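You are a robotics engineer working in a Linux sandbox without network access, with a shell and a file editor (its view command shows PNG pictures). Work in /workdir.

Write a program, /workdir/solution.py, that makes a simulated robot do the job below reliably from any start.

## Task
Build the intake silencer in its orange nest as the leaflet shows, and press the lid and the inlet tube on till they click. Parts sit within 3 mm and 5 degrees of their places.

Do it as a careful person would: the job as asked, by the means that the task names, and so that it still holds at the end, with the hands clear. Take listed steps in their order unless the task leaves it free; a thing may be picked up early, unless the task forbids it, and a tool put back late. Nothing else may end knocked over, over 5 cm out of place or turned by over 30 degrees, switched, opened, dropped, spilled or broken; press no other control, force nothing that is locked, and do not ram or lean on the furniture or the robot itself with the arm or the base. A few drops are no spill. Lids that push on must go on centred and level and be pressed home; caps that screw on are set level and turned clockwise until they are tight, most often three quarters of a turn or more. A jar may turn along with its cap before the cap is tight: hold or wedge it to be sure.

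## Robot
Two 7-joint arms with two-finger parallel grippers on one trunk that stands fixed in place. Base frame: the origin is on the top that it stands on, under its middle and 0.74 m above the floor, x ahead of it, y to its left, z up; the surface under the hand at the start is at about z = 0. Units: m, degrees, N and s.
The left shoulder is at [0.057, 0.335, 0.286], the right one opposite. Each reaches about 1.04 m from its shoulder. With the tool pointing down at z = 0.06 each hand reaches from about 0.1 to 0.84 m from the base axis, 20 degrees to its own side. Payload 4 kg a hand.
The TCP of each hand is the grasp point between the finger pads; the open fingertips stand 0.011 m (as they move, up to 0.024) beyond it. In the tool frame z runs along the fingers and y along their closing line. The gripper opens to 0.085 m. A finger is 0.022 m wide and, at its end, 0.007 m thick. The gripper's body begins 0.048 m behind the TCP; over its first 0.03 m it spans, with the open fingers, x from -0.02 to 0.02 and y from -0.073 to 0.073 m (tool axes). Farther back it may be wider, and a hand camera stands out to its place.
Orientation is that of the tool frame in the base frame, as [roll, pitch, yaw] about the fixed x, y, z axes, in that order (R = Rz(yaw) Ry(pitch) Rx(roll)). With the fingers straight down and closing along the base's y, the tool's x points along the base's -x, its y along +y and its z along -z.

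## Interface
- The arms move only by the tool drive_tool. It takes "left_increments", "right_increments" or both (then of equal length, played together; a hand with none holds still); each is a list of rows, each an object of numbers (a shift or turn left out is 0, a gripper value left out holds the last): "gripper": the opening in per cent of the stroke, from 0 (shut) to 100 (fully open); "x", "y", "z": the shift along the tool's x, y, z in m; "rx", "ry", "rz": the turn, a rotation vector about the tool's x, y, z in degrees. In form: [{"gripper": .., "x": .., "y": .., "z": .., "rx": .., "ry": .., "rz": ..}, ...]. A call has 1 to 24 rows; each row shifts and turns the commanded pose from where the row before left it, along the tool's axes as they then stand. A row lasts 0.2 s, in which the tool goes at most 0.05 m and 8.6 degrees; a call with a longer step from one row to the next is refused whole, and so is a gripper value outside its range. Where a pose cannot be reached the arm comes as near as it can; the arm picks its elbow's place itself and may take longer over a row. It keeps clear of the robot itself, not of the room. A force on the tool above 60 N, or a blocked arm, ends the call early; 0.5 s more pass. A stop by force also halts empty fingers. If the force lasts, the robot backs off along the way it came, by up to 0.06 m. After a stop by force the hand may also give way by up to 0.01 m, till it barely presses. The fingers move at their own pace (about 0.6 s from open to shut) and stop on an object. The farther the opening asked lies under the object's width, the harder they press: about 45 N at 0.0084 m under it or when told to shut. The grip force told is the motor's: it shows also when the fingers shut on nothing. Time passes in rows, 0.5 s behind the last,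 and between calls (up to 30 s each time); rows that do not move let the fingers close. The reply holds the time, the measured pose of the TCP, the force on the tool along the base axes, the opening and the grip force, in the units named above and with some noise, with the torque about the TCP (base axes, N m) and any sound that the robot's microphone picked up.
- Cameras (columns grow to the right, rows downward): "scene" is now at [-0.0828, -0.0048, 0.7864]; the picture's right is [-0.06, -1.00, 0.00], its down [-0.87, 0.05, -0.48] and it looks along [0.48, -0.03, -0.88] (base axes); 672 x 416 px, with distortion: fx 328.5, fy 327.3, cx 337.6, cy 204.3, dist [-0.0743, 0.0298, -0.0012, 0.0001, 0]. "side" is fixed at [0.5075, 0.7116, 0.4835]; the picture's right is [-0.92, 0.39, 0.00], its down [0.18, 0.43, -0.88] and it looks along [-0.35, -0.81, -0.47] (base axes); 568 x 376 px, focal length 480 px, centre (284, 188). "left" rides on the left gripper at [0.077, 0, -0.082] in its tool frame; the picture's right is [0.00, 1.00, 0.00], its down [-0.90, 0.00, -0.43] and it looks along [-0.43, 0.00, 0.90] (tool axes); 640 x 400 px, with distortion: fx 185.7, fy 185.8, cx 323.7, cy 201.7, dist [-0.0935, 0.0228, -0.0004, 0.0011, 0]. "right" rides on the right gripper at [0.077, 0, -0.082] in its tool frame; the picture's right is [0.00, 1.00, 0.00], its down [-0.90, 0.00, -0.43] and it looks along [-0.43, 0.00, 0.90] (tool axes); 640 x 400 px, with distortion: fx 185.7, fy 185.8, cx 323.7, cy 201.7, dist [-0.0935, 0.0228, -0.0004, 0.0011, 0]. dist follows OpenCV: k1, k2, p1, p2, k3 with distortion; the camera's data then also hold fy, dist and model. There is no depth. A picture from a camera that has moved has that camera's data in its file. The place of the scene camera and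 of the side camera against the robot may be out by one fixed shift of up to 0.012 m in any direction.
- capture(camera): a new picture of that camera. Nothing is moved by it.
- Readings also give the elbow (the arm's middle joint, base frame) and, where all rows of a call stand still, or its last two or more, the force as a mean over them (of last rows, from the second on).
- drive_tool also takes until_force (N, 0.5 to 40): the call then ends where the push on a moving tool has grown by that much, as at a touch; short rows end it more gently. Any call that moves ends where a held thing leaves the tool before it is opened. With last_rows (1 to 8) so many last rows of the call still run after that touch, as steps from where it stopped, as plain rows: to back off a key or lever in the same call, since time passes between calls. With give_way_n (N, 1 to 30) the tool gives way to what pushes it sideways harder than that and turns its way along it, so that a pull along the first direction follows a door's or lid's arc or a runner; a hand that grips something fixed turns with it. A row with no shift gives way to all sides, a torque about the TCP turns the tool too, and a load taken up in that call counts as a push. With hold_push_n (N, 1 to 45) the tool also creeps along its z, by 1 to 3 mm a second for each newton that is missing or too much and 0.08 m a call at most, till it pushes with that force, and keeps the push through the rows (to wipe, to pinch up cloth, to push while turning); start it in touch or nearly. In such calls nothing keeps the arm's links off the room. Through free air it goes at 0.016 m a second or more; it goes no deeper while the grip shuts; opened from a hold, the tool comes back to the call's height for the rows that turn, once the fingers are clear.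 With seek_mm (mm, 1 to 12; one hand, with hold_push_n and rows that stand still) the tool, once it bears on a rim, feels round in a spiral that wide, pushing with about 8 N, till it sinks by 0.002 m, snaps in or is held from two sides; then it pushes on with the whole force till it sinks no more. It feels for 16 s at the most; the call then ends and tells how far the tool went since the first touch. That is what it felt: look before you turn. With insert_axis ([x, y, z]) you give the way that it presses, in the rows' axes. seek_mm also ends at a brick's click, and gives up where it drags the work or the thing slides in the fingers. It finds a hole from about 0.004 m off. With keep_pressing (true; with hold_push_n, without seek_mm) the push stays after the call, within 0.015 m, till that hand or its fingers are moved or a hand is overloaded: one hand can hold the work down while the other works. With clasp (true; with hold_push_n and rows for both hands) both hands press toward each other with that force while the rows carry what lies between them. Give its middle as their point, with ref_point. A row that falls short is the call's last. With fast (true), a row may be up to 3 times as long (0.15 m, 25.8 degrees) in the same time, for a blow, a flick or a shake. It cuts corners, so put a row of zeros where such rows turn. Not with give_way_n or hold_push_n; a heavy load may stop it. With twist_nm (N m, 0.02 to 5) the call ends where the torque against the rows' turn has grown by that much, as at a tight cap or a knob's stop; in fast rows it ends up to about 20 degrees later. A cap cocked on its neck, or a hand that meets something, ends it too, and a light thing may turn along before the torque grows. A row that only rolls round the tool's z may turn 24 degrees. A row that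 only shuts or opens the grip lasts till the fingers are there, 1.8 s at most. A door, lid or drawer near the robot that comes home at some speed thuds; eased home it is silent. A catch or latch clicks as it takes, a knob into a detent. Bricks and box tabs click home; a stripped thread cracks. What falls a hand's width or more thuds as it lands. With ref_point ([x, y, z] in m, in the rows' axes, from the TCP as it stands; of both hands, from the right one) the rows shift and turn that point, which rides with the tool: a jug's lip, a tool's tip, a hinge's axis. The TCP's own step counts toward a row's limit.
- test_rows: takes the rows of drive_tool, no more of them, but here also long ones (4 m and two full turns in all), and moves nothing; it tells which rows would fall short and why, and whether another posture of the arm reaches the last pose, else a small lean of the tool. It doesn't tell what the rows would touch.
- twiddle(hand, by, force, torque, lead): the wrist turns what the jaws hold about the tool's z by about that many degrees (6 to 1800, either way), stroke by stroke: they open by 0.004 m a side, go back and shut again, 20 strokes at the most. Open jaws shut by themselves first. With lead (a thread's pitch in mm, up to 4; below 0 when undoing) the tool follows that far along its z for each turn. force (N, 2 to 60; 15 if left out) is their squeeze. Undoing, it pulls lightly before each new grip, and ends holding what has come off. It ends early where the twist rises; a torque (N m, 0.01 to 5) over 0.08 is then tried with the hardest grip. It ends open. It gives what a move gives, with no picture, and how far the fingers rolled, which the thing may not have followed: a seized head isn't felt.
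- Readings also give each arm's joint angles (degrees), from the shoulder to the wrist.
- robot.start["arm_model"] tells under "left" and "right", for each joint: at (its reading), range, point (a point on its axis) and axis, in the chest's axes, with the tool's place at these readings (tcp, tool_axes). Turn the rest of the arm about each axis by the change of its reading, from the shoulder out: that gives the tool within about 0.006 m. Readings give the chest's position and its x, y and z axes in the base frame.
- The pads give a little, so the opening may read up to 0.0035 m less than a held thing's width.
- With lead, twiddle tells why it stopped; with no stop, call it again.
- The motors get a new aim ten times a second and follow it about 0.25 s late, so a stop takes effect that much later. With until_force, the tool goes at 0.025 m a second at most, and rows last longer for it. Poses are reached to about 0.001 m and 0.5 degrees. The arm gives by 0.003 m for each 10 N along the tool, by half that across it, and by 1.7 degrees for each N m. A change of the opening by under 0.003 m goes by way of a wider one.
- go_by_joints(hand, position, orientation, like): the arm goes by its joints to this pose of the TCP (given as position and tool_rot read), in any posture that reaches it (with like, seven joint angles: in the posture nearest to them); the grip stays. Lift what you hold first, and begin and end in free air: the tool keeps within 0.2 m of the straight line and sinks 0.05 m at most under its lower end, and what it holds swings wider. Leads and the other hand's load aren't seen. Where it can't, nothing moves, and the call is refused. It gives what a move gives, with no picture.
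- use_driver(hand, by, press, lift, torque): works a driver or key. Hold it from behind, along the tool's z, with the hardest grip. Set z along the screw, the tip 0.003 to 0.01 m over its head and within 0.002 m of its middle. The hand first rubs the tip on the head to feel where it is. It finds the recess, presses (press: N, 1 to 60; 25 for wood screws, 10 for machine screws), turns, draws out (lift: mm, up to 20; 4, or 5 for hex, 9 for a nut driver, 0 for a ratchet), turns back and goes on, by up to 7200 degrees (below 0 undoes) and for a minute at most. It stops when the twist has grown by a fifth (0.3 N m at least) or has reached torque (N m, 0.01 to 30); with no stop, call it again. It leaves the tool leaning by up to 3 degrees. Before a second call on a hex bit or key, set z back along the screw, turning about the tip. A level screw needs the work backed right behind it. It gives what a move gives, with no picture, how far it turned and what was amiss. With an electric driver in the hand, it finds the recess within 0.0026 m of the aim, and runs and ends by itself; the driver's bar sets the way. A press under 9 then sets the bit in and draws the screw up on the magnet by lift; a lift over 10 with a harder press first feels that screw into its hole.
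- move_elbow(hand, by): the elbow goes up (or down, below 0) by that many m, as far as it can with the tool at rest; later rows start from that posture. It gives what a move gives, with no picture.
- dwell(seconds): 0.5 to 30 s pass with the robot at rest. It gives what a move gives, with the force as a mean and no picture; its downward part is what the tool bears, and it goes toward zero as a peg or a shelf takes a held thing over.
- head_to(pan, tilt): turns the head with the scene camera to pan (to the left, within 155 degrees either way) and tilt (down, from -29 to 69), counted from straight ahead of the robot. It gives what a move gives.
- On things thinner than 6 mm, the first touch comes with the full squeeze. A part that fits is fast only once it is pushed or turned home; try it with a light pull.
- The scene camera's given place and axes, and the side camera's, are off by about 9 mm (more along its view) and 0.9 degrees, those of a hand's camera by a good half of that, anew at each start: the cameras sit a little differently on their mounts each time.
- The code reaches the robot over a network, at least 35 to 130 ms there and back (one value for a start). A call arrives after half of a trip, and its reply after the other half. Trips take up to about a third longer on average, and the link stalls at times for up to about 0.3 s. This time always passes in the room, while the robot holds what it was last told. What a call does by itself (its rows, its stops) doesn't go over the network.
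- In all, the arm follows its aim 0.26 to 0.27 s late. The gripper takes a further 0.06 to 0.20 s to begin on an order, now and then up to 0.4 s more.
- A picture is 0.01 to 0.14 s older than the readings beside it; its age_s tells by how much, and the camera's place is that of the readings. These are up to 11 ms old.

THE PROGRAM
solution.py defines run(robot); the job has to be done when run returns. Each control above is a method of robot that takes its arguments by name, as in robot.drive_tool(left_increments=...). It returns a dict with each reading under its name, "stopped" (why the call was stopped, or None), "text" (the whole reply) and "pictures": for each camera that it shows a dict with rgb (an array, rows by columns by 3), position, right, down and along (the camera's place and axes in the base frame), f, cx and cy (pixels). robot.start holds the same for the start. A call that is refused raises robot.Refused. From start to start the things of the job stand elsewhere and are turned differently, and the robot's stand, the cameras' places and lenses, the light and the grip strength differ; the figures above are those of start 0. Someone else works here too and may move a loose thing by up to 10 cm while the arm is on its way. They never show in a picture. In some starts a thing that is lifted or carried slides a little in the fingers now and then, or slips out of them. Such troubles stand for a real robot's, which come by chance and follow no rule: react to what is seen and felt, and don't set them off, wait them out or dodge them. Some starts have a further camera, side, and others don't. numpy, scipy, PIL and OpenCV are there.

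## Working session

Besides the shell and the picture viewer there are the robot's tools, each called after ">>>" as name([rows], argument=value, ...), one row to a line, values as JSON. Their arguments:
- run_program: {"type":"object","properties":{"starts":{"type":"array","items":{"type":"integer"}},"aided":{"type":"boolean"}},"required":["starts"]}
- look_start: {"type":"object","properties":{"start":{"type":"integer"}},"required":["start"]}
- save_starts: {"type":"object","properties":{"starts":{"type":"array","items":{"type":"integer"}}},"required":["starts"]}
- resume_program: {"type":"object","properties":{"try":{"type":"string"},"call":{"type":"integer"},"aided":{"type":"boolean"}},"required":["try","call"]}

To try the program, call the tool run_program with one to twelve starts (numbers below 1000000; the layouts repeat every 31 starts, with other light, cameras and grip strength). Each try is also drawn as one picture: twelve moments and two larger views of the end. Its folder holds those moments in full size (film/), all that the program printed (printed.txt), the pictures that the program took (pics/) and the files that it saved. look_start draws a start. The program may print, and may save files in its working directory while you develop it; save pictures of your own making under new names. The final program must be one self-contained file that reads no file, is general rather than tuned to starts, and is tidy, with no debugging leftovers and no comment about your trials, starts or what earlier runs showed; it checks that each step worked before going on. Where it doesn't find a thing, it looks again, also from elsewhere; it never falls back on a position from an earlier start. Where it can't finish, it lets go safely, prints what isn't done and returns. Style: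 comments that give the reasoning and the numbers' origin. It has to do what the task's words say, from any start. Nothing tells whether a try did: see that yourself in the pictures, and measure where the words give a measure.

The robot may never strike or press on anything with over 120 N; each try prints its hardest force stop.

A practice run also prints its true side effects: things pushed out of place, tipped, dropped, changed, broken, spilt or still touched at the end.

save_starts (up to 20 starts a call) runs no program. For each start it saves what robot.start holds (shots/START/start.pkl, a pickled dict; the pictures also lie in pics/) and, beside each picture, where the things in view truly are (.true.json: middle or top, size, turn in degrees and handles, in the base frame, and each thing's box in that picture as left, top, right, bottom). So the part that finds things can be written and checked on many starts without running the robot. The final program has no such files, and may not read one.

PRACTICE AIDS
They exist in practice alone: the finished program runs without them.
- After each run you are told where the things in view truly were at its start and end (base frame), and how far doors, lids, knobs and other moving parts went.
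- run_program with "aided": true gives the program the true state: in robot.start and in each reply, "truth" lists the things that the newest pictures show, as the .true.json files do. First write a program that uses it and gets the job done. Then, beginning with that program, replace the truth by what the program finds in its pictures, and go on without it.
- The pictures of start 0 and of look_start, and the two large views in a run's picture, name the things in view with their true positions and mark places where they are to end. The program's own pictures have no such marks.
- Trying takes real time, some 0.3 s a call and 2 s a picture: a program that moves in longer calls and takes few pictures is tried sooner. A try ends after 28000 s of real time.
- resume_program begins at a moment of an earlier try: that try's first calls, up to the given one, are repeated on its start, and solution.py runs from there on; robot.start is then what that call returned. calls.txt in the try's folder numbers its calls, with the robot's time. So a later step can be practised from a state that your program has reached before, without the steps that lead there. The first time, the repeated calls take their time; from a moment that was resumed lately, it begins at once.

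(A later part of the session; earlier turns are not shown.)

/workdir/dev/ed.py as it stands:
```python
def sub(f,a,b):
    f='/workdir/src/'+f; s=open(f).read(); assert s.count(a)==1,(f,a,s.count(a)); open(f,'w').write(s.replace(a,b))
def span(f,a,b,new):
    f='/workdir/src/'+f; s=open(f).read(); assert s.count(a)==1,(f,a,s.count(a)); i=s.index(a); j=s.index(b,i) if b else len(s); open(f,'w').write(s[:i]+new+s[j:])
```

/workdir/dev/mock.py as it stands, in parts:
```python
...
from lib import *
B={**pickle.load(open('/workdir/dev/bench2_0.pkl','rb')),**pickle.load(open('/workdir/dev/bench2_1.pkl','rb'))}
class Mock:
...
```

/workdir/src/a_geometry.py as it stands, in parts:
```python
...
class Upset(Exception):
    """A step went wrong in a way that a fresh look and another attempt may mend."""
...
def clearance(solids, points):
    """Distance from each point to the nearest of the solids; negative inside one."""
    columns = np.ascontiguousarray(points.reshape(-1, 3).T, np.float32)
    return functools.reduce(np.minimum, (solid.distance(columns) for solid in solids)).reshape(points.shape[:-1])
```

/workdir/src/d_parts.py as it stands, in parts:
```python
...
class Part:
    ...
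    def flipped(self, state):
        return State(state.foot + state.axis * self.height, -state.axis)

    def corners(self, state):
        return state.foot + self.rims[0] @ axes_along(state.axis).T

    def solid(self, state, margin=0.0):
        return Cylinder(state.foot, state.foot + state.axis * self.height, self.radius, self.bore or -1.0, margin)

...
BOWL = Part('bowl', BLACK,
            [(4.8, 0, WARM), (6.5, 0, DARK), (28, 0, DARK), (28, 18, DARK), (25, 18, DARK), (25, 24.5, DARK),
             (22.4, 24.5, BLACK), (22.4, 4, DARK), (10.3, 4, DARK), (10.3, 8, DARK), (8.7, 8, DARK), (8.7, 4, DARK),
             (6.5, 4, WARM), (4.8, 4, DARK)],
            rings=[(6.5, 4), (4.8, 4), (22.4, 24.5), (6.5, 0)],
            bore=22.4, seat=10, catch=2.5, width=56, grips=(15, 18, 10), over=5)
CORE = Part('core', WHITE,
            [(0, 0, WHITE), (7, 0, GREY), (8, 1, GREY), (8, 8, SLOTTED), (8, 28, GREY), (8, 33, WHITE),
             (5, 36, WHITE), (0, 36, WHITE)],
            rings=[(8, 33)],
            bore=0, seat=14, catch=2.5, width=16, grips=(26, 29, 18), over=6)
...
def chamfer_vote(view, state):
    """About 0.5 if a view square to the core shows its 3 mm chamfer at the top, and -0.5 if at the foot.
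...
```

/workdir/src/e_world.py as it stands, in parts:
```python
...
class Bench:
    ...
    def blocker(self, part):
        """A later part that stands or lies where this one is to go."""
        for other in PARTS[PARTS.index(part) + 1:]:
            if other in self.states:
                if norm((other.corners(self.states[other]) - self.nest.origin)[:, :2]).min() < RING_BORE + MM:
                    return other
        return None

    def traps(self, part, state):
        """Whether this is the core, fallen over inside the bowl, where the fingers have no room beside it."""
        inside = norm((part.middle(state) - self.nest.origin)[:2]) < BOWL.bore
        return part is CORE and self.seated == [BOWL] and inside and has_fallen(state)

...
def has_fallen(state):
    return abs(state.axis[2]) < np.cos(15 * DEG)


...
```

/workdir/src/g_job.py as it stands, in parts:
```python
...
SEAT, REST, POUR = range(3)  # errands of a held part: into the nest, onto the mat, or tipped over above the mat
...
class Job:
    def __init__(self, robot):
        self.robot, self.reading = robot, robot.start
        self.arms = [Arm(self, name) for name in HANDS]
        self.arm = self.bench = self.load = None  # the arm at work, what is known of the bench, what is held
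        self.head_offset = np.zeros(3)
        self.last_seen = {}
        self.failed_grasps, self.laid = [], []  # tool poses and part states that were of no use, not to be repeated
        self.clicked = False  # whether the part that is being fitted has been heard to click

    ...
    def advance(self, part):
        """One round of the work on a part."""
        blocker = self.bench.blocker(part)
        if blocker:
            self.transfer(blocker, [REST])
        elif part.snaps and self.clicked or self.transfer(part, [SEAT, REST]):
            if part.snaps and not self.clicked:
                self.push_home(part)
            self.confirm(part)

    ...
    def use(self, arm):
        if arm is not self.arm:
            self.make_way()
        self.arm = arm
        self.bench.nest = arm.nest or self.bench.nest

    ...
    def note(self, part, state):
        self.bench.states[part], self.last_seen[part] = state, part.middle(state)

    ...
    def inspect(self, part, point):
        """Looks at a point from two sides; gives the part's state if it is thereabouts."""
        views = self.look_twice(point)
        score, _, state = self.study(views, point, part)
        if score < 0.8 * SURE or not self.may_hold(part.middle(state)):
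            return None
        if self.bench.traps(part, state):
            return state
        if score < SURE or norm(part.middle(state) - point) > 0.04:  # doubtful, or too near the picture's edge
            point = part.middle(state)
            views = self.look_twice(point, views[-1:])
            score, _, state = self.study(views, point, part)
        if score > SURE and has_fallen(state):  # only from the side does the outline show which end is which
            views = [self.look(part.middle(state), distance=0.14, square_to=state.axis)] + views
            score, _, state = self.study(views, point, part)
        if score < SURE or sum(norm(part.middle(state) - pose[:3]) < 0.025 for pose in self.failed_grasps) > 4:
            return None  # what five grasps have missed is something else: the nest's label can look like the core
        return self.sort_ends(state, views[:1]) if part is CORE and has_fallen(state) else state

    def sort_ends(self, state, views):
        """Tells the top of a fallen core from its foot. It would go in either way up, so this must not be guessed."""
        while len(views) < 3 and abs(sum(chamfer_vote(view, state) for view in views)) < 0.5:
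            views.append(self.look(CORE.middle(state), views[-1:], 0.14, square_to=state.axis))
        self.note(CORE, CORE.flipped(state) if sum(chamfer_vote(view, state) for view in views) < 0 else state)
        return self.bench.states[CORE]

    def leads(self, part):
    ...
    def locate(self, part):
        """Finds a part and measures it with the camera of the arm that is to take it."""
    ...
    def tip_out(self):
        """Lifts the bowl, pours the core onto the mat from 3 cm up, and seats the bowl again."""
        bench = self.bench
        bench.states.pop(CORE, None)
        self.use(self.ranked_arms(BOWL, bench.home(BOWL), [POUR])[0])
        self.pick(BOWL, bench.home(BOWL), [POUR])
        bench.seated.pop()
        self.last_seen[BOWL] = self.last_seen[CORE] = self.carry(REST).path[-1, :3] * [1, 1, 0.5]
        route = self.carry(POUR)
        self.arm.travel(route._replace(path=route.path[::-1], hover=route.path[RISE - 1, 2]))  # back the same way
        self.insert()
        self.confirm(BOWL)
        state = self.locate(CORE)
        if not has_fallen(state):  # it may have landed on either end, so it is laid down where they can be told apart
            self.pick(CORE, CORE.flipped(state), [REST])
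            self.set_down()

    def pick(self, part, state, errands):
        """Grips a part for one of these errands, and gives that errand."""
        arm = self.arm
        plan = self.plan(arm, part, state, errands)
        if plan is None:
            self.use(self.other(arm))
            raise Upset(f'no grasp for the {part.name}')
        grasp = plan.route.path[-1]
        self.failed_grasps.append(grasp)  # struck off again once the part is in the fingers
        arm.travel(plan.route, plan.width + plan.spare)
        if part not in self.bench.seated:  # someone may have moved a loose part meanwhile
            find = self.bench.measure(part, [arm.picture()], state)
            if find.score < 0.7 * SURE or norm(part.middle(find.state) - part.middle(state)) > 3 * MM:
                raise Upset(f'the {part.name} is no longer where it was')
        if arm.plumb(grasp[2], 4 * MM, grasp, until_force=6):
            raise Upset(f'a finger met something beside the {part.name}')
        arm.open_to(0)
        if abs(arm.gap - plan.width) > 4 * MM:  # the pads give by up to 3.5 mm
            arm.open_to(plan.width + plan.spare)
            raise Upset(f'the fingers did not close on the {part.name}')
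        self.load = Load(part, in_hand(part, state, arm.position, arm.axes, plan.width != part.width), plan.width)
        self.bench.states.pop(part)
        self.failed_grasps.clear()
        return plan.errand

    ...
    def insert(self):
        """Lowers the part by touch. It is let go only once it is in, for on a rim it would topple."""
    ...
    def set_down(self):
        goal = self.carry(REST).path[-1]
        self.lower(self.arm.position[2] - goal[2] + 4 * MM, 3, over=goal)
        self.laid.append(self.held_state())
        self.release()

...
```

>>> run_program(starts=[77,78,80,89,91,76], aided=true)

```text
start 77: the program ran to its end; ended at 591 s after 148 calls; force stops 0; side effects: none; picture: runs/021_start77/film.png
truly, at the start (base frame, m): silencer bowl middle [0.368, 0.307, 0.013], turned -21.0 degrees; slotted core middle [0.41, 0.114, 0.018], turned -29.0 degrees; pleated element middle [0.273, 0.25, 0.016], turned -90.0 degrees; silencer lid middle [0.191, -0.123, 0.019], turned 176.0 degrees; inlet tube middle [0.108, 0.156, 0.023], turned 60.0 degrees; blue elements bin middle [0.58, 0.72, 0.045], turned -88.0 degrees; white peg board middle [0.32, -0.09, 0.009], turned -90.0 degrees; leaflet middle [0.579, 0.186, 0.133], turned -91.0 degrees
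truly, at the end (base frame, m): silencer bowl middle [0.27, 0.099, 0.023], turned -21.0 degrees; slotted core middle [0.263, 0.185, 0.008], turned -136.0 degrees; pleated element middle [0.293, 0.196, 0.016], turned -89.0 degrees; silencer lid middle [0.191, -0.123, 0.019], turned 176.0 degrees; inlet tube middle [0.108, 0.156, 0.023], turned 60.0 degrees; leaflet middle [0.579, 0.186, 0.133], turned -91.0 degrees; white peg board middle [0.32, -0.09, 0.009], turned -90.0 degrees
identify core [264.0, 186.0, 8.0] | element at [293.0, 196.0, 15.0] tilt 0 err [0.4, -0.2, -0.8] t0 s0.81; core at [264.0, 185.0, 8.0] tilt 90 err [0.6, -0.5, 0.0] t90 s0.58; lid at [275.0, 110.0, 32.0] tilt 0 err [84.4, 233.1, 13.3] t0 s0.49
#146 ends kept
trouble: no grasp for the core
stopped: Stuck('CPU GUARD')
not done: core, element, lid, tube
END calls 148 pictures 38 cpu 662 sim [590.6]
                                                                                                                                                                                                                                                                                                                                                                                                                                                                                                                                                                                                                                                                                                                                                                                                                                                                                                                                                                                                                                                                                                                                                                                                                                                                                                                                                                                                                                                                                                                                                                          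                                                                                                                                                                                                                                                                                                                                                                                                                                                                                                                                                                                                          .

start 78: the program ran to its end; ended at 652 s after 284 calls; force stops 0; side effects: none; picture: runs/021_start78/film.png
truly, at the start (base frame, m): silencer bowl middle [0.244, 0.231, 0.013], turned -118.0 degrees; slotted core middle [0.197, 0.119, 0.018], turned 166.0 degrees; pleated element middle [0.361, 0.17, 0.016], turned -44.0 degrees; silencer lid middle [0.101, 0.106, 0.019], turned 145.0 degrees; inlet tube middle [0.332, -0.037, 0.023], turned 18.0 degrees; leaflet middle [0.572, 0.104, 0.133], turned -85.0 degrees; white peg board middle [0.32, -0.14, 0.009], turned -90.0 degrees; blue elements bin middle [0.58, 0.67, 0.045], turned -88.0 degrees
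truly, at the end (base frame, m): silencer bowl middle [0.271, 0.05, 0.023], turned -92.0 degrees; slotted core middle [0.271, 0.051, 0.032], turned -8.0 degrees; pleated element middle [0.361, 0.17, 0.016], turned -44.0 degrees; silencer lid middle [0.101, 0.106, 0.019], turned 145.0 degrees; inlet tube middle [0.332, -0.037, 0.023], turned 18.0 degrees; white peg board middle [0.32, -0.14, 0.009], turned -90.0 degrees; leaflet middle [0.572, 0.104, 0.133], turned -85.0 degrees
4, 0.1, 0.0] s0.72
#282 confirm free core at [271.0, 50.0, 33.0] tilt 1 err [0.1, -0.6, 1.2] t0 off home [1.0, 0.1, 1.2] s0.77
#282 confirm flat bowl at [271.0, 50.0, 22.0] tilt 0 err [-0.5, 0.3, -0.8] t0 off home [0.4, 0.0, 0.0] s0.57
the core is seated
FINAL core 0 [0.271, 0.051, 0.032]
stopped: Stuck('test ends here')
not done: element, lid, tube
END calls 284 pictures 58 cpu 324 sim [651.5]
                                                                                                                                                                                                                                                                                                                                                                                                                                                                                                                                                                                                                                                                                                                                                                                                                                                                                                                                                                                                                                                                                                                                                                                                                                                                                                                                                                                                                                                                                                                                                                             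                                                                                                                                                                                                                                                                                                                                                                                                                                                                                                                                                                                                       .

start 80: the program ran to its end; ended at 893 s after 358 calls; force stops 0; side effects: none; picture: runs/021_start80/film.png
truly, at the start (base frame, m): silencer bowl middle [0.181, 0.124, 0.013], turned 117.0 degrees; slotted core middle [0.325, 0.144, 0.018], turned -1.0 degrees; pleated element middle [0.478, 0.168, 0.016], turned 124.0 degrees; silencer lid middle [0.451, 0.085, 0.019], turned -75.0 degrees; inlet tube middle [0.488, 0.005, 0.023], turned 55.0 degrees; leaflet middle [0.64, 0.064, 0.133], turned -95.0 degrees; white peg board middle [0.37, -0.14, 0.009], turned -90.0 degrees; blue elements bin middle [0.63, 0.67, 0.045], turned -88.0 degrees
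truly, at the end (base frame, m): silencer bowl middle [0.32, 0.049, 0.023], turned 93.0 degrees; slotted core middle [0.32, 0.049, 0.032], turned -31.0 degrees; pleated element middle [0.478, 0.168, 0.016], turned 124.0 degrees; silencer lid middle [0.451, 0.085, 0.019], turned -75.0 degrees; inlet tube middle [0.488, 0.005, 0.023], turned 55.0 degrees; white peg board middle [0.37, -0.14, 0.009], turned -90.0 degrees
.1, 0.0] s0.72
#356 confirm free core at [320.0, 49.0, 32.0] tilt 2 err [-0.3, 0.1, -0.2] t0 off home [0.1, -0.8, -0.2] s0.77
#356 confirm flat bowl at [320.0, 49.0, 22.0] tilt 0 err [-0.3, -0.1, -0.8] t0 off home [0.1, -1.0, 0.0] s0.56
the core is seated
FINAL core 0 [0.32, 0.049, 0.032]
stopped: Stuck('test ends here')
not done: element, lid, tube
END calls 358 pictures 73 cpu 453 sim [892.9]
                                                                                                                                                                                                                                                                                                                                                                                                                                                                                                                                                                                                                                                                                                                                                                                                                                                                                                                                                                                                                                                                                                                                                                                                                                                                                                                                                                                                                                                                                                                                                                                                                                          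                                                                                                                                                                                                                                                                                                                                                                                                                                                                                                                                          .

start 89: the program ran to its end; ended at 615 s after 306 calls; force stops 0; side effects: none; picture: runs/021_start89/film.png
truly, at the start (base frame, m): silencer bowl middle [0.319, 0.378, 0.013], turned -129.0 degrees; slotted core middle [0.386, -0.06, 0.018], turned 177.0 degrees; pleated element middle [0.238, 0.145, 0.016], turned -162.0 degrees; silencer lid middle [0.45, 0.077, 0.019], turned 31.0 degrees; inlet tube middle [0.458, -0.082, 0.023], turned -16.0 degrees; white peg board middle [0.37, -0.14, 0.009], turned -90.0 degrees; leaflet middle [0.611, 0.09, 0.133], turned -90.0 degrees
truly, at the end (base frame, m): silencer bowl middle [0.32, 0.049, 0.023], turned -135.0 degrees; slotted core middle [0.32, 0.05, 0.032], turned -99.0 degrees; pleated element middle [0.238, 0.145, 0.016], turned -162.0 degrees; silencer lid middle [0.45, 0.077, 0.019], turned 31.0 degrees; inlet tube middle [0.458, -0.082, 0.023], turned -16.0 degrees; white peg board middle [0.37, -0.14, 0.009], turned -90.0 degrees
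2, -0.2, 0.0] s0.82
#304 confirm free core at [320.0, 49.0, 34.0] tilt 0 err [0.4, -0.6, 1.7] t0 off home [0.4, -0.4, 1.7] s0.86
#304 confirm flat bowl at [320.0, 49.0, 22.0] tilt 0 err [0.3, 0.4, -0.8] t0 off home [0.3, -0.4, 0.0] s0.56
the core is seated
FINAL core 0 [0.32, 0.05, 0.032]
stopped: Stuck('test ends here')
not done: element, lid, tube
END calls 306 pictures 61 cpu 232 sim [614.9]
                                                                                                                                                                                                                                                                                                                                                                                                                                                                                                                                                                                                                                                                                                                                                                                                                                                                                                                                                                                                                                                                                                                                                                                                                                                                                                                                                                                                                                                                                                                                                                                                                                                                                                                                                                                                                                                                                                                                                                                                                                                                                  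                                                                                                  .

start 91: the program ran to its end; ended at 488 s after 240 calls; force stops 0; side effects: none; picture: runs/021_start91/film.png
truly, at the start (base frame, m): silencer bowl middle [0.303, 0.333, 0.013], turned -54.0 degrees; slotted core middle [0.164, -0.11, 0.018], turned -112.0 degrees; pleated element middle [0.109, 0.075, 0.016], turned 164.0 degrees; silencer lid middle [0.141, -0.003, 0.019], turned -113.0 degrees; inlet tube middle [0.264, -0.004, 0.023], turned -177.0 degrees; leaflet middle [0.552, 0.08, 0.133], turned -80.0 degrees; white peg board middle [0.32, -0.09, 0.009], turned -90.0 degrees; blue elements bin middle [0.58, 0.72, 0.045], turned -88.0 degrees
truly, at the end (base frame, m): silencer bowl middle [0.27, 0.101, 0.023], turned -65.0 degrees; slotted core middle [0.27, 0.101, 0.032], turned -64.0 degrees; pleated element middle [0.109, 0.075, 0.016], turned 164.0 degrees; silencer lid middle [0.141, -0.003, 0.019], turned -113.0 degrees; inlet tube middle [0.264, -0.004, 0.023], turned -177.0 degrees; leaflet middle [0.552, 0.08, 0.133], turned -80.0 degrees; white peg board middle [0.32, -0.09, 0.009], turned -90.0 degrees
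, 0.8, 0.0] s0.84
#238 confirm free core at [270.0, 101.0, 32.0] tilt 1 err [-0.3, 0.4, 0.2] t0 off home [0.5, 0.9, 0.2] s0.86
#238 confirm flat bowl at [270.0, 101.0, 22.0] tilt 0 err [-0.2, 0.1, -0.8] t0 off home [0.6, 0.6, 0.0] s0.59
the core is seated
FINAL core 0 [0.27, 0.101, 0.032]
stopped: Stuck('test ends here')
not done: element, lid, tube
END calls 240 pictures 54 cpu 193 sim [488.2]
                                                                                                                                                                                                                                                                                                                                                                                                                                                                                                                                                                                                                                                                                                                                                                                                                                                                                                                                                                                                                                                                                                                                                                                                                                                                                                                                                                                                                                                                                                                                                                                                                                                                                                                                                                                                                                                                                                                                                                                                                                                                                  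                                                                                                  .

start 76: the program ran to its end; ended at 903 s after 355 calls; force stops 0; side effects: none; picture: runs/021_start76/film.png
truly, at the start (base frame, m): silencer bowl middle [0.191, -0.119, 0.013], turned 27.0 degrees; slotted core middle [0.276, -0.01, 0.028], turned -135.0 degrees; pleated element middle [0.28, 0.149, 0.016], turned -67.0 degrees; silencer lid middle [0.183, -0.231, 0.019], turned -157.0 degrees; inlet tube middle [0.284, -0.174, 0.023], turned -45.0 degrees; leaflet middle [0.583, -0.072, 0.133], turned -83.0 degrees; white peg board middle [0.37, -0.19, 0.009], turned -90.0 degrees
truly, at the end (base frame, m): silencer bowl middle [0.32, -0.001, 0.023], turned 93.0 degrees; slotted core middle [0.32, -0.001, 0.032], turned -124.0 degrees; pleated element middle [0.28, 0.149, 0.016], turned -67.0 degrees; silencer lid middle [0.183, -0.231, 0.019], turned -157.0 degrees; inlet tube middle [0.284, -0.174, 0.023], turned -45.0 degrees; white peg board middle [0.37, -0.19, 0.009], turned -90.0 degrees
3, 0.0] s0.71
#353 confirm free core at [320.0, -2.0, 34.0] tilt 1 err [-0.3, -0.8, 1.5] t0 off home [-0.1, -1.5, 1.5] s0.74
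#353 confirm flat bowl at [320.0, -1.0, 22.0] tilt 0 err [-0.4, 0.1, -0.8] t0 off home [-0.2, -0.5, 0.0] s0.56
the core is seated
FINAL core 0 [0.32, -0.001, 0.032]
stopped: Stuck('test ends here')
not done: element, lid, tube
END calls 355 pictures 68 cpu 427 sim [903.0]
                                                                                                                                                                                                                                                                                                                                                                                                                                                                                                                                                                                                                                                                                                                                                                                                                                                                                                                                                                                                                                                                                                                                                                                                                                                                                                                                                                                                                                                                                                                                                                                                                                                                                                                                                                                                                                                                                                                                                                                                                                                                                                                                                                                    .
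```

```bash
cd /workdir; sed -n '/DROPPED/,$p' runs/021_start77/printed.txt | grep -v '^ *#.*until_force\|^ *\.$' | cut -c1-200 | head -24; for s in 76 78 80 89 91; do echo "== $s"; grep 'trouble\|DROPPED\|PICK\|FLIPPED\|F \[.*[0-9][0-9]\.[0-9]\]' runs/021_start$s/printed.txt | grep -v 'forced drop' | sed 's/ err \[[^]]*\]//; s/ at \[[^]]*\]//; s/yaw.lean//; s/trouble: stopped in row [0-9]* ([a-z ]*):/LOST/; s/the held thing left the tool//' | cut -c1-70 | tr '\n' '|'; echo; done
```

```text
#82 DROPPED core off 24.4 now [-7.0, 86.0, 8.0] tilt 90
trouble: forced drop
#90 identify core [260.0, 122.0, 15.0] | element at [293.0, 196.0, 15.0] tilt 0 err [-0.4, 0.0, -0.8] t0 s0.77; core at [263.0, 185.0, 8.0] tilt 90 err [-0.4, -0.1, 0.0] t90 s0.61; lid at [268.0, 108.
#96 identify core [263.0, 185.0, 8.0] | element at [293.0, 196.0, 15.0] tilt 0 err [0.4, 0.1, -0.8] t0 s0.79; core at [265.0, 185.0, 12.0] tilt 67 err [2.1, 0.3, 4.0] t90 s0.66; lid at [275.0, 110.0, 
#99 identify core [263.0, 185.0, 8.0] | element at [293.0, 196.0, 15.0] tilt 0 err [0.4, 0.3, -0.8] t0 s0.77; core at [263.0, 185.0, 8.0] tilt 90 err [0.4, 0.4, 0.0] t90 s0.64
#102 ends kept
trouble: no grasp for the core
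#110 identify core [263.0, 185.0, 8.0] | element at [294.0, 197.0, 15.0] tilt 0 err [0.6, 1.0, -0.8] t0 s0.80; core at [264.0, 186.0, 8.0] tilt 90 err [1.1, 0.6, 0.0] t90 s0.57
#113 identify core [263.0, 185.0, 8.0] | element at [294.0, 197.0, 15.0] tilt 0 err [0.6, 0.9, -0.8] t0 s0.78; core at [264.0, 186.0, 8.0] tilt 90 err [1.1, 0.7, 0.0] t90 s0.55
#113 ends kept
trouble: no grasp for the core
#121 identify core [264.0, 186.0, 8.0] | element at [294.0, 196.0, 15.0] tilt 0 err [0.5, -0.4, -0.8] t0 s0.79; core at [264.0, 185.0, 8.0] tilt 90 err [0.7, -0.5, 0.0] t90 s0.65; lid at [274.0, 111.0
#124 identify core [264.0, 186.0, 8.0] | element at [294.0, 196.0, 15.0] tilt 0 err [0.5, -0.3, -0.8] t0 s0.80; core at [264.0, 185.0, 8.0] tilt 90 err [0.7, -0.4, 0.0] t90 s0.61; lid at [274.0, 110.0
#124 ends kept
trouble: no grasp for the core
#132 identify core [264.0, 185.0, 8.0] | element at [293.0, 197.0, 15.0] tilt 0 err [0.4, 1.0, -0.8] t0 s0.82; core at [264.0, 186.0, 8.0] tilt 90 err [0.9, 0.8, 0.0] t90 s0.57
#135 identify core [264.0, 185.0, 8.0] | element at [293.0, 197.0, 15.0] tilt 0 err [0.4, 0.8, -0.8] t0 s0.78; core at [264.0, 186.0, 8.0] tilt 90 err [0.9, 0.8, 0.0] t90 s0.57
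#135 ends kept
trouble: no grasp for the core
#143 identify core [264.0, 186.0, 8.0] | element at [293.0, 196.0, 15.0] tilt 0 err [0.5, -0.4, -0.8] t0 s0.78; core at [265.0, 183.0, 9.0] tilt 100 err [1.7, -1.7, 0.6] t90 s0.65; lid at [271.0, 112.
#146 identify core [264.0, 186.0, 8.0] | element at [293.0, 196.0, 15.0] tilt 0 err [0.4, -0.2, -0.8] t0 s0.81; core at [264.0, 185.0, 8.0] tilt 90 err [0.6, -0.5, 0.0] t90 s0.58; lid at [275.0, 110.0
#146 ends kept
trouble: no grasp for the core
stopped: Stuck('CPU GUARD')
== 76
#44 PICK left bowl tilt 0 t0  [45.0, 0.0] seat 20.0|#68 PICK left core tilt 0 t0  [30.0, 0.0] seat 20.0|#80 DROPPED core off 5.1 now [-4.0, 7.0, 30.0] tilt 40|#90 PICK left bowl tilt 0 t0  [150.0, -30.0] POUR 20.0|trouble: the bowl stopped short of its seat|#145 PICK left bowl tilt 0 t0  [150.0, 0.0] seat 20.0|#178 PICK left core tilt 90 t90  [218.0, 0.0] REST 20.0|#198 PICK left core tilt 90 t90  [-255.0, -45.0] seat 20.0|#211 DROPPED core off 7.2 now [-8.0, 3.0, 30.0] tilt 41|#221 PICK left bowl tilt 0 t0  [75.0, -30.0] POUR 20.0|#284 PICK right core tilt 90 t90  [-73.0, -10.0] REST 20.0|#312 PICK left core tilt 90 t90  [89.0, 0.0] REST 20.0|#336 PICK left core tilt 90 t90  [-31.0, 45.0] seat 20.0|
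== 78
#43 PICK right bowl tilt 0 t0  [-120.0, 0.0] seat 20.0|#67 PICK right core tilt 0 t0  [-135.0, 0.0] seat 20.0|#79 DROPPED core off 17.6 now [3.0, 1.0, 27.0] tilt 90|#89 PICK right bowl tilt 0 t0  [-60.0, -30.0] POUR 20.0|#138 PICK right core tilt 90 t90  [-140.0, 0.0] REST 20.0|#158 PICK right core tilt 90 t90  [-89.0, 45.0] seat 20.0|#171 DROPPED core off 14.1 now [86.0, -44.0, 8.0] tilt 90|#192 PICK right core tilt 90 t90  [-68.0, -20.0] REST 20.0|#215 PICK right core tilt 90 t90  [-225.0, 45.0] seat 20.0|trouble: the core stopped short of its seat|#266 PICK right core tilt 0 t0  [-105.0, 0.0] seat 20.0|
== 80
#45 PICK right bowl tilt 1 t0  [-75.0, 0.0] seat 20.0|LOST |#66 PICK right bowl tilt 1 t0  [-30.0, 0.0] seat 20.0|#90 PICK right core tilt 0 t0  [-45.0, 0.0] seat 20.0|#102 DROPPED core off 16.2 now [-2.0, -8.0, 30.0] tilt 41|#112 PICK right bowl tilt 0 t0  [-135.0, -30.0] POUR 20.0|#169 PICK right core tilt 90 t90  [-0.0, 0.0] REST 20.0|#193 PICK right core tilt 90 t90  [240.0, 0.0] REST 20.0|#213 PICK right core tilt 90 t90  [16.0, 45.0] seat 20.0|#226 DROPPED core off 15.9 now [1.0, -1.0, 27.0] tilt 90|#236 PICK right bowl tilt 0 t0  [-120.0, -30.0] POUR 20.0|#290 PICK left core tilt 90 t90  [18.0, -45.0] seat 20.0|trouble: the core stopped short of its seat|#340 PICK left core tilt 1 t0  [75.0, 0.0] seat 20.0|
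== 89
#45 PICK left bowl tilt 0 t0  [105.0, 0.0] seat 20.0|#69 PICK left core tilt 0 t0  [135.0, 0.0] seat 20.0|#81 DROPPED core off 14.8 now [6.0, -6.0, 30.0] tilt 41|#91 PICK left bowl tilt 0 t0  [45.0, -30.0] POUR 20.0|trouble: the bowl stopped short of its seat|#146 PICK left bowl tilt 0 t0  [120.0, 0.0] seat 20.0|LOST |#161 PICK left bowl tilt 0 t0  [60.0, 0.0] seat 20.0|#185 PICK left core tilt 0 t180  [-165.0, 0.0] seat 20.0|LOST |#206 PICK left core tilt 1 t180  [165.0, 0.0] seat 20.0|#218 DROPPED core off 22.5 now [-4.0, 0.0, 27.0] tilt 90|#228 PICK left bowl tilt 0 t0  [75.0, -30.0] POUR 20.0|#287 PICK left core tilt 90 t90  [76.0, 45.0] seat 20.0|
== 91
#53 PICK left bowl tilt 0 t0  [195.0, -10.0] seat 20.0|#77 PICK left core tilt 0 t0  [45.0, 0.0] seat 20.0|#89 DROPPED core off 12.5 now [10.0, -1.0, 30.0] tilt 40|#99 PICK left bowl tilt 0 t0  [165.0, -30.0] POUR 20.0|#148 PICK left core tilt 90 t90  [-69.0, 45.0] seat 20.0|#162 DROPPED core off 19.7 now [5.0, -3.0, 27.0] tilt 90|#172 PICK left bowl tilt 0 t0  [75.0, -30.0] POUR 20.0|#221 PICK left core tilt 90 t90  [266.0, 45.0] seat 20.0|
```

```bash
cd /workdir; cat > /tmp/e.py <<'EOF'
import sys; sys.path.insert(0,'/workdir/dev')
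from ed import *
sub('e_world.py','''    def traps(self, part, state):''','''    def neighbour(self, part, state):
        """The nearest loose part, if it is near enough to be in the way of an open finger."""
        gaps = {other: clearance([other.solid(place)], part.corners(state)).min()
                for other, place in self.states.items() if other is not part and other not in self.seated}
        return min((other for other in gaps if gaps[other] < 0.04), key=gaps.get, default=None)

    def traps(self, part, state):''')
sub('g_job.py','''        self.clicked = False  # whether''','''        self.in_the_way = None  # a part that left no room for gripping another
        self.poured = False  # whether the core was tipped out of the bowl, and may stand on either end
        self.clicked = False  # whether''')
sub('g_job.py','''        blocker = self.bench.blocker(part)
''','''        blocker, self.in_the_way = self.in_the_way or self.bench.blocker(part), None
''')
sub('g_job.py','''            self.use(self.other(arm))
            raise Upset(f'no grasp''','''            self.in_the_way = self.bench.neighbour(part, state)
            self.use(self.other(arm))
            raise Upset(f'no grasp''')
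sub('g_job.py','''        return self.sort_ends(state, views[:1]) if part is CORE and has_fallen(state) else state
''','''        if part is CORE and has_fallen(state):
            return self.sort_ends(state, views[:1])
        # A core that may stand on either end is taken for upside down: so it gets laid on its side, where that shows.
        return CORE.flipped(state) if part is CORE and self.poured else state
''')
sub('g_job.py','''        self.note(CORE, CORE.flipped(state) if sum(chamfer_vote(view, state) for view in views) < 0 else state)
''','''        self.note(CORE, CORE.flipped(state) if sum(chamfer_vote(view, state) for view in views) < 0 else state)
        self.poured = False
''')
sub('g_job.py','''        bench.seated.pop()
        self.last_seen[BOWL]''','''        bench.seated.pop()
        self.poured = True
        self.last_seen[BOWL]''')
sub('g_job.py','''        state = self.locate(CORE)
        if not has_fallen(state):  # it may have landed on either end, so it is laid down where they can be told apart
            self.pick(CORE, CORE.flipped(state), [REST])
            self.set_down()
''','')
EOF
python3 /tmp/e.py; awk 'length>120{print FILENAME":"FNR": "$0}' src/*.py; grep -n -A14 'def tip_out' src/g_job.py; sed -n '/POUR/,/stopped short/p' runs/021_start76/printed.txt | head -22 | cut -c1-150
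```

```text
421:    def tip_out(self):
422-        """Lifts the bowl, pours the core onto the mat from 3 cm up, and seats the bowl again."""
423-        bench = self.bench
424-        bench.states.pop(CORE, None)
425-        self.use(self.ranked_arms(BOWL, bench.home(BOWL), [POUR])[0])
426-        self.pick(BOWL, bench.home(BOWL), [POUR])
427-        bench.seated.pop()
428-        self.poured = True
429-        self.last_seen[BOWL] = self.last_seen[CORE] = self.carry(REST).path[-1, :3] * [1, 1, 0.5]
430-        route = self.carry(POUR)
431-        self.arm.travel(route._replace(path=route.path[::-1], hover=route.path[RISE - 1, 2]))  # back the same way
432-        self.insert()
433-        self.confirm(BOWL)
434-
435-    def pick(self, part, state, errands):
#90 PICK left bowl at [320.0, -0.0, 22.0] tilt 0 err [-0.2, -0.4, -0.8] t0 yaw/lean [150.0, -30.0] POUR 20.0
#103 grip bowl gap 53.3 slide 0.0 true [-2.6, 1.0, -5.2] 12
   #104 t253.7 ('until_force', 4) [327.3, -3.6, 53.5] excess 12.1 F [1.2, 0.1, 0.3] gap 53.3 touch
   #106 t257.0 ('until_force', 4) [328.2, -3.3, 52.4] excess 11.0 F [1.0, 0.5, 0.1] gap 53.3 touch
   #108 t260.1 ('until_force', 4) [327.7, -1.6, 52.5] excess 11.1 F [-0.2, -0.6, 0.5] gap 53.3 touch
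   #110 t263.2 ('until_force', 4) [326.0, -2.9, 54.1] excess 12.7 F [0.5, 0.2, -0.3] gap 53.3 touch
   #112 t266.4 ('until_force', 4) [325.1, -2.7, 54.9] excess 13.5 F [0.9, 0.8, 0.4] gap 53.3 touch
   #114 t269.5 ('until_force', 4) [327.6, -4.7, 53.3] excess 11.9 F [1.3, 0.9, 1.3] gap 53.3 touch
   #116 t272.9 ('until_force', 4) [327.6, -5.2, 53.2] excess 11.8 F [0.8, -0.5, 1.0] gap 53.3 touch
#118 grip bowl gap 53.3 slide 0.0 true [-2.1, 0.6, -5.6] 12
   #119 t277.6 ('until_force', 4) [326.8, -3.9, 53.8] excess 12.4 F [1.1, -0.5, 0.3] gap 53.3 touch
   #121 t280.7 ('until_force', 4) [329.4, -4.3, 52.6] excess 11.2 F [0.3, -0.1, 0.7] gap 53.3 touch
   #123 t283.8 ('until_force', 4) [327.9, -2.4, 52.6] excess 11.2 F [0.7, 0.4, 0.7] gap 53.3 touch
   #125 t286.8 ('until_force', 4) [326.2, -2.5, 53.8] excess 12.4 F [0.5, -0.3, 0.7] gap 53.3 touch
   #127 t289.8 ('until_force', 4) [324.8, -3.6, 56.0] excess 14.7 F [0.8, 0.3, 0.8] gap 53.3 touch
   #129 t292.9 ('until_force', 4) [325.3, -6.2, 56.8] excess 15.5 F [1.3, 1.8, 0.7] gap 53.3 touch
   #131 t296.5 ('until_force', 4) [328.3, -6.0, 52.6] excess 11.2 F [0.6, -0.5, 0.4] gap 53.3 touch
trouble: the bowl stopped short of its seat
#221 PICK left bowl at [320.0, -0.0, 22.0] tilt 0 err [0.8, -0.4, -0.8] t0 yaw/lean [75.0, -30.0] POUR 20.0
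#234 grip bowl gap 55.5 slide 0.0 true [-0.4, 0.9, -2.3] 2
   #235 t587.2 ('until_force', 4) [324.2, -7.4, 44.5] excess 2.9 F [0.0, -0.1, -0.4] gap 55.5 touch
   #237 t590.4 ('until_force', 4) [324.1, -7.6, 44.4] excess 2.8 F [-0.3, 0.2, 0.5] gap 55.5 touch
```

```bash
cd /workdir; cat > /tmp/e.py <<'EOF'
import sys; sys.path.insert(0,'/workdir/dev')
from ed import *
sub('g_job.py','"""Lifts the bowl, pours the core onto the mat from 3 cm up, and seats the bowl again."""','"""Carries the bowl low over the mat, pours the core out there, and seats the bowl again."""')
EOF
python3 /tmp/e.py; dev/build.sh
```

```text
1914 solution.py
```

>>> run_program(starts=[136,137,138,139,140,141,142,143,144,145,146,147])

```text
start 136: the program ran to its end; ended at 331 s after 190 calls; force stops 0; side effects: none; picture: runs/022_start136/film.png
truly, at the start (base frame, m): silencer bowl middle [0.26, 0.083, 0.013], turned -59.0 degrees; slotted core middle [0.597, 0.016, 0.018], turned -37.0 degrees; pleated element middle [0.242, -0.116, 0.016], turned -70.0 degrees; silencer lid middle [0.556, -0.185, 0.019], turned -143.0 degrees; inlet tube middle [0.436, -0.047, 0.023], turned -61.0 degrees; leaflet middle [0.488, 0.295, 0.133], turned 15.0 degrees; white peg board middle [0.59, 0.07, 0.009], turned 0.0 degrees
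truly, at the end (base frame, m): silencer bowl middle [0.4, 0.021, 0.023], turned -36.0 degrees; slotted core middle [0.4, 0.02, 0.032], turned -29.0 degrees; pleated element middle [0.4, 0.02, 0.03], turned -62.0 degrees; silencer lid middle [0.4, 0.021, 0.047], turned -113.0 degrees; inlet tube middle [0.4, 0.021, 0.078], turned -61.0 degrees; leaflet middle [0.488, 0.295, 0.133], turned 15.0 degrees
 18) ('seek_mm', 3) [400.3, 20.5, 98.5] excess 0.2 F [-1.1, 0.1, 0.4] gap 12.6  it sank and bears again, or is held from two sides heard: snap
#188 confirm flat tube at [400.0, 21.0, 78.0] tilt 0 off home [0.2, 0.9, 0.0] s0.88
#188 confirm free tube at [400.0, 21.0, 77.0] tilt 0 off home [0.3, 0.8, -0.6] s0.87
the tube is seated
the silencer is built
END calls 190 pictures 48 cpu 67 sim [331.2]
                                                                                                                                                                                                                                                                                                                                                                                                                                                                                                                                                                                                                                                                                                                                                                                                                                                                                                                                                                                                                                                                                                                                                                                                                                                                                                                                                                                                                                                                                                                                                                                                                                                          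                                                                                                                                                                                                                                                                                                                                                                                                                                                                                                                          .

start 137: the program ran to its end; ended at 298 s after 177 calls; force stops 0; side effects: none; picture: runs/022_start137/film.png
truly, at the start (base frame, m): silencer bowl middle [0.262, 0.05, 0.013], turned -97.0 degrees; slotted core middle [0.342, -0.033, 0.028], turned -31.0 degrees; pleated element middle [0.35, -0.12, 0.016], turned 147.0 degrees; silencer lid middle [0.579, -0.166, 0.019], turned -178.0 degrees; inlet tube middle [0.494, -0.09, 0.023], turned -178.0 degrees; leaflet middle [0.51, 0.311, 0.133], turned 11.0 degrees; white peg board middle [0.59, 0.07, 0.009], turned 0.0 degrees
truly, at the end (base frame, m): silencer bowl middle [0.399, 0.02, 0.023], turned -98.0 degrees; slotted core middle [0.399, 0.021, 0.032], turned -15.0 degrees; pleated element middle [0.399, 0.02, 0.03], turned 161.0 degrees; silencer lid middle [0.399, 0.02, 0.047], turned -171.0 degrees; inlet tube middle [0.399, 0.02, 0.078], turned -177.0 degrees; leaflet middle [0.51, 0.311, 0.133], turned 11.0 degrees
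rip tube gap 13.2 slide 0.0
   #167 t284.9 ('until_force', 4) [399.2, 21.4, 98.7] excess -0.0 F [1.5, 1.3, -1.8] gap 13.2 touch heard: snap
#175 confirm flat tube at [399.0, 21.0, 78.0] tilt 0 off home [-0.7, -0.2, 0.0] s0.86
#175 confirm free tube at [399.0, 21.0, 78.0] tilt 0 off home [-0.7, -0.2, 0.0] s0.86
the tube is seated
the silencer is built
END calls 177 pictures 44 cpu 55 sim [298.0]
                                                                                                                                                                                                                                                                                                                                                                                                                                                                                                                                                                                                                                                                                                                                                                                                                                                                                                                                                                                                                                                                                                                                                                                                                                                                                                                                                                                                                                                                                                                                                                                                                                                                                                                                                                                                                                                                                                                                                                                                                                                                                  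                                                                                                  .

start 138: the program ran to its end; ended at 317 s after 195 calls; force stops 0; side effects: none; picture: runs/022_start138/film.png
truly, at the start (base frame, m): silencer bowl middle [0.191, -0.119, 0.013], turned 27.0 degrees; slotted core middle [0.276, -0.01, 0.028], turned -135.0 degrees; pleated element middle [0.28, 0.149, 0.016], turned -67.0 degrees; silencer lid middle [0.183, -0.231, 0.019], turned -157.0 degrees; inlet tube middle [0.284, -0.174, 0.023], turned -45.0 degrees; leaflet middle [0.583, -0.072, 0.133], turned -83.0 degrees; white peg board middle [0.37, -0.19, 0.009], turned -90.0 degrees
truly, at the end (base frame, m): silencer bowl middle [0.321, 0.0, 0.023], turned 48.0 degrees; slotted core middle [0.321, 0.0, 0.032], turned -114.0 degrees; pleated element middle [0.321, 0.0, 0.03], turned -61.0 degrees; silencer lid middle [0.321, 0.0, 0.047], turned -159.0 degrees; inlet tube middle [0.321, 0.0, 0.078], turned -30.0 degrees; white peg board middle [0.37, -0.19, 0.009], turned -90.0 degrees
 18) ('seek_mm', 3) [321.2, -0.0, 99.6] excess 0.6 F [-0.9, 0.5, 1.4] gap 13.1  it sank and bears again, or is held from two sides heard: snap
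#193 confirm flat tube at [321.0, -0.0, 78.0] tilt 0 off home [0.5, 0.0, 0.0] s0.90
#193 confirm free tube at [322.0, -0.0, 78.0] tilt 0 off home [0.5, -0.1, 0.4] s0.91
the tube is seated
the silencer is built
END calls 195 pictures 46 cpu 54 sim [317.0]
                                                                                                                                                                                                                                                                                                                                                                                                                                                                                                                                                                                                                                                                                                                                                                                                                                                                                                                                                                                                                                                                                                                                                                                                                                                                                                                                                                                                                                                                                                                                                                                                                                                                                                                                                                                                                                                                                                                                                                                                                                                                                                                                                                                    .

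start 139: the program ran to its end; ended at 446 s after 229 calls; force stops 0; side effects: none; picture: runs/022_start139/film.png
truly, at the start (base frame, m): silencer bowl middle [0.368, 0.307, 0.013], turned -21.0 degrees; slotted core middle [0.41, 0.114, 0.018], turned -29.0 degrees; pleated element middle [0.273, 0.25, 0.016], turned -90.0 degrees; silencer lid middle [0.191, -0.123, 0.019], turned 176.0 degrees; inlet tube middle [0.108, 0.156, 0.023], turned 60.0 degrees; leaflet middle [0.579, 0.186, 0.133], turned -91.0 degrees; white peg board middle [0.32, -0.09, 0.009], turned -90.0 degrees; blue elements bin middle [0.58, 0.72, 0.045], turned -88.0 degrees
truly, at the end (base frame, m): silencer bowl middle [0.27, 0.1, 0.023], turned -3.0 degrees; slotted core middle [0.27, 0.1, 0.032], turned -14.0 degrees; pleated element middle [0.27, 0.1, 0.03], turned -82.0 degrees; silencer lid middle [0.27, 0.1, 0.047], turned 172.0 degrees; inlet tube middle [0.27, 0.1, 0.078], turned 45.0 degrees; leaflet middle [0.579, 0.186, 0.133], turned -91.0 degrees; white peg board middle [0.32, -0.09, 0.009], turned -90.0 degrees
 grip tube gap 13.0 slide 0.0
   #219 t431.6 ('until_force', 4) [270.4, 100.0, 99.6] excess 0.3 F [0.4, 1.0, 1.0] gap 13.0 touch heard: snap
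#227 confirm flat tube at [270.0, 100.0, 78.0] tilt 0 off home [0.2, 0.3, 0.0] s0.88
#227 confirm free tube at [270.0, 100.0, 78.0] tilt 0 off home [0.2, 0.3, 0.3] s0.87
the tube is seated
the silencer is built
END calls 229 pictures 55 cpu 133 sim [445.8]
                                                                                                                                                                                                                                                                                                                                                                                                                                                                                                                                                                                                                                                                                                                                                                                                                                                                                                                                                                                                                                                                                                                                                                                                                                                                                                                                                                                                                                                                                                                                                                                                                                                                                                                                                                                                                                                                                                                                                                                                                                                                                                                                                                                    .

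start 140: the program ran to its end; ended at 323 s after 175 calls; force stops 0; side effects: none; picture: runs/022_start140/film.png
truly, at the start (base frame, m): silencer bowl middle [0.244, 0.231, 0.013], turned -118.0 degrees; slotted core middle [0.197, 0.119, 0.018], turned 166.0 degrees; pleated element middle [0.361, 0.17, 0.016], turned -44.0 degrees; silencer lid middle [0.101, 0.106, 0.019], turned 145.0 degrees; inlet tube middle [0.332, -0.037, 0.023], turned 18.0 degrees; leaflet middle [0.572, 0.104, 0.133], turned -85.0 degrees; white peg board middle [0.32, -0.14, 0.009], turned -90.0 degrees; blue elements bin middle [0.58, 0.67, 0.045], turned -88.0 degrees
truly, at the end (base frame, m): silencer bowl middle [0.269, 0.05, 0.023], turned -100.0 degrees; slotted core middle [0.269, 0.05, 0.032], turned 169.0 degrees; pleated element middle [0.269, 0.049, 0.03], turned -26.0 degrees; silencer lid middle [0.269, 0.05, 0.047], turned 161.0 degrees; inlet tube middle [0.269, 0.05, 0.078], turned 18.0 degrees; white peg board middle [0.32, -0.14, 0.009], turned -90.0 degrees; leaflet middle [0.572, 0.104, 0.133], turned -85.0 degrees
 grip tube gap 12.7 slide 0.0
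   #165 t309.3 ('until_force', 4) [268.7, 49.1, 98.4] excess 0.5 F [0.3, 0.1, 0.7] gap 12.7 touch heard: snap
#173 confirm flat tube at [270.0, 49.0, 78.0] tilt 0 off home [-0.6, -0.5, 0.0] s0.83
#173 confirm free tube at [269.0, 49.0, 79.0] tilt 1 off home [-0.7, -0.3, 0.8] s0.87
the tube is seated
the silencer is built
END calls 175 pictures 42 cpu 56 sim [323.0]
                                                                                                                                                                                                                                                                                                                                                                                                                                                                                                                                                                                                                                                                                                                                                                                                                                                                                                                                                                                                                                                                                                                                                                                                                                                                                                                                                                                                                                                                                                                                                                                                                                                                                                                                                                                                                                                                                                                                                                                                                                                                                                                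                                                                    .

start 141: the program ran to its end; ended at 289 s after 162 calls; force stops 0; side effects: none; picture: runs/022_start141/film.png
truly, at the start (base frame, m): silencer bowl middle [0.135, 0.176, 0.013], turned -166.0 degrees; slotted core middle [0.365, 0.161, 0.018], turned 135.0 degrees; pleated element middle [0.336, 0.299, 0.016], turned -38.0 degrees; silencer lid middle [0.052, -0.094, 0.019], turned 157.0 degrees; inlet tube middle [0.141, 0.011, 0.023], turned 82.0 degrees; leaflet middle [0.514, 0.064, 0.133], turned -96.0 degrees; white peg board middle [0.27, -0.09, 0.009], turned -90.0 degrees; blue elements bin middle [0.53, 0.72, 0.045], turned -88.0 degrees
truly, at the end (base frame, m): silencer bowl middle [0.219, 0.1, 0.023], turned 171.0 degrees; slotted core middle [0.22, 0.1, 0.032], turned 142.0 degrees; pleated element middle [0.219, 0.1, 0.03], turned -30.0 degrees; silencer lid middle [0.219, 0.1, 0.047], turned 158.0 degrees; inlet tube middle [0.219, 0.1, 0.078], turned 82.0 degrees; leaflet middle [0.514, 0.064, 0.133], turned -96.0 degrees
grip tube gap 13.1 slide 0.0
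   #152 t274.9 ('until_force', 4) [221.8, 99.1, 98.5] excess 0.5 F [1.0, -1.3, 0.0] gap 13.1 touch heard: snap
#160 confirm flat tube at [220.0, 100.0, 78.0] tilt 0 off home [-0.5, 0.5, 0.0] s0.82
#160 confirm free tube at [220.0, 100.0, 79.0] tilt 0 off home [-0.6, 0.3, 1.1] s0.85
the tube is seated
the silencer is built
END calls 162 pictures 39 cpu 55 sim [289.1]
                                                                                                                                                                                                                                                                                                                                                                                                                                                                                                                                                                                                                                                                                                                                                                                                                                                                                                                                                                                                                                                                                                                                                                                                                                                                                                                                                                                                                                                                                                                                                                                                                                                                                                                                                                                                                                                                                                                                                                                                                                                                                                               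                                                                     .

start 142: the program ran to its end; ended at 297 s after 178 calls; force stops 0; side effects: none; picture: runs/022_start142/film.png
truly, at the start (base frame, m): silencer bowl middle [0.181, 0.124, 0.013], turned 117.0 degrees; slotted core middle [0.325, 0.144, 0.018], turned -1.0 degrees; pleated element middle [0.478, 0.168, 0.016], turned 124.0 degrees; silencer lid middle [0.451, 0.085, 0.019], turned -75.0 degrees; inlet tube middle [0.488, 0.005, 0.023], turned 55.0 degrees; white peg board middle [0.37, -0.14, 0.009], turned -90.0 degrees; leaflet middle [0.64, 0.064, 0.133], turned -95.0 degrees
truly, at the end (base frame, m): silencer bowl middle [0.32, 0.05, 0.023], turned 127.0 degrees; slotted core middle [0.32, 0.051, 0.032], turned -5.0 degrees; pleated element middle [0.32, 0.05, 0.03], turned 103.0 degrees; silencer lid middle [0.32, 0.05, 0.047], turned -75.0 degrees; inlet tube middle [0.32, 0.05, 0.078], turned 55.0 degrees; white peg board middle [0.37, -0.14, 0.009], turned -90.0 degrees
18) ('seek_mm', 3) [319.8, 50.2, 98.6] excess 0.5 F [0.1, -0.7, 0.2] gap 13.1  it sank and bears again, or is held from two sides heard: snap
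#176 confirm flat tube at [320.0, 51.0, 78.0] tilt 0 off home [-0.2, 0.1, 0.0] s0.91
#176 confirm free tube at [319.0, 51.0, 79.0] tilt 0 off home [-0.3, 0.2, 0.8] s0.92
the tube is seated
the silencer is built
END calls 178 pictures 44 cpu 53 sim [297.4]
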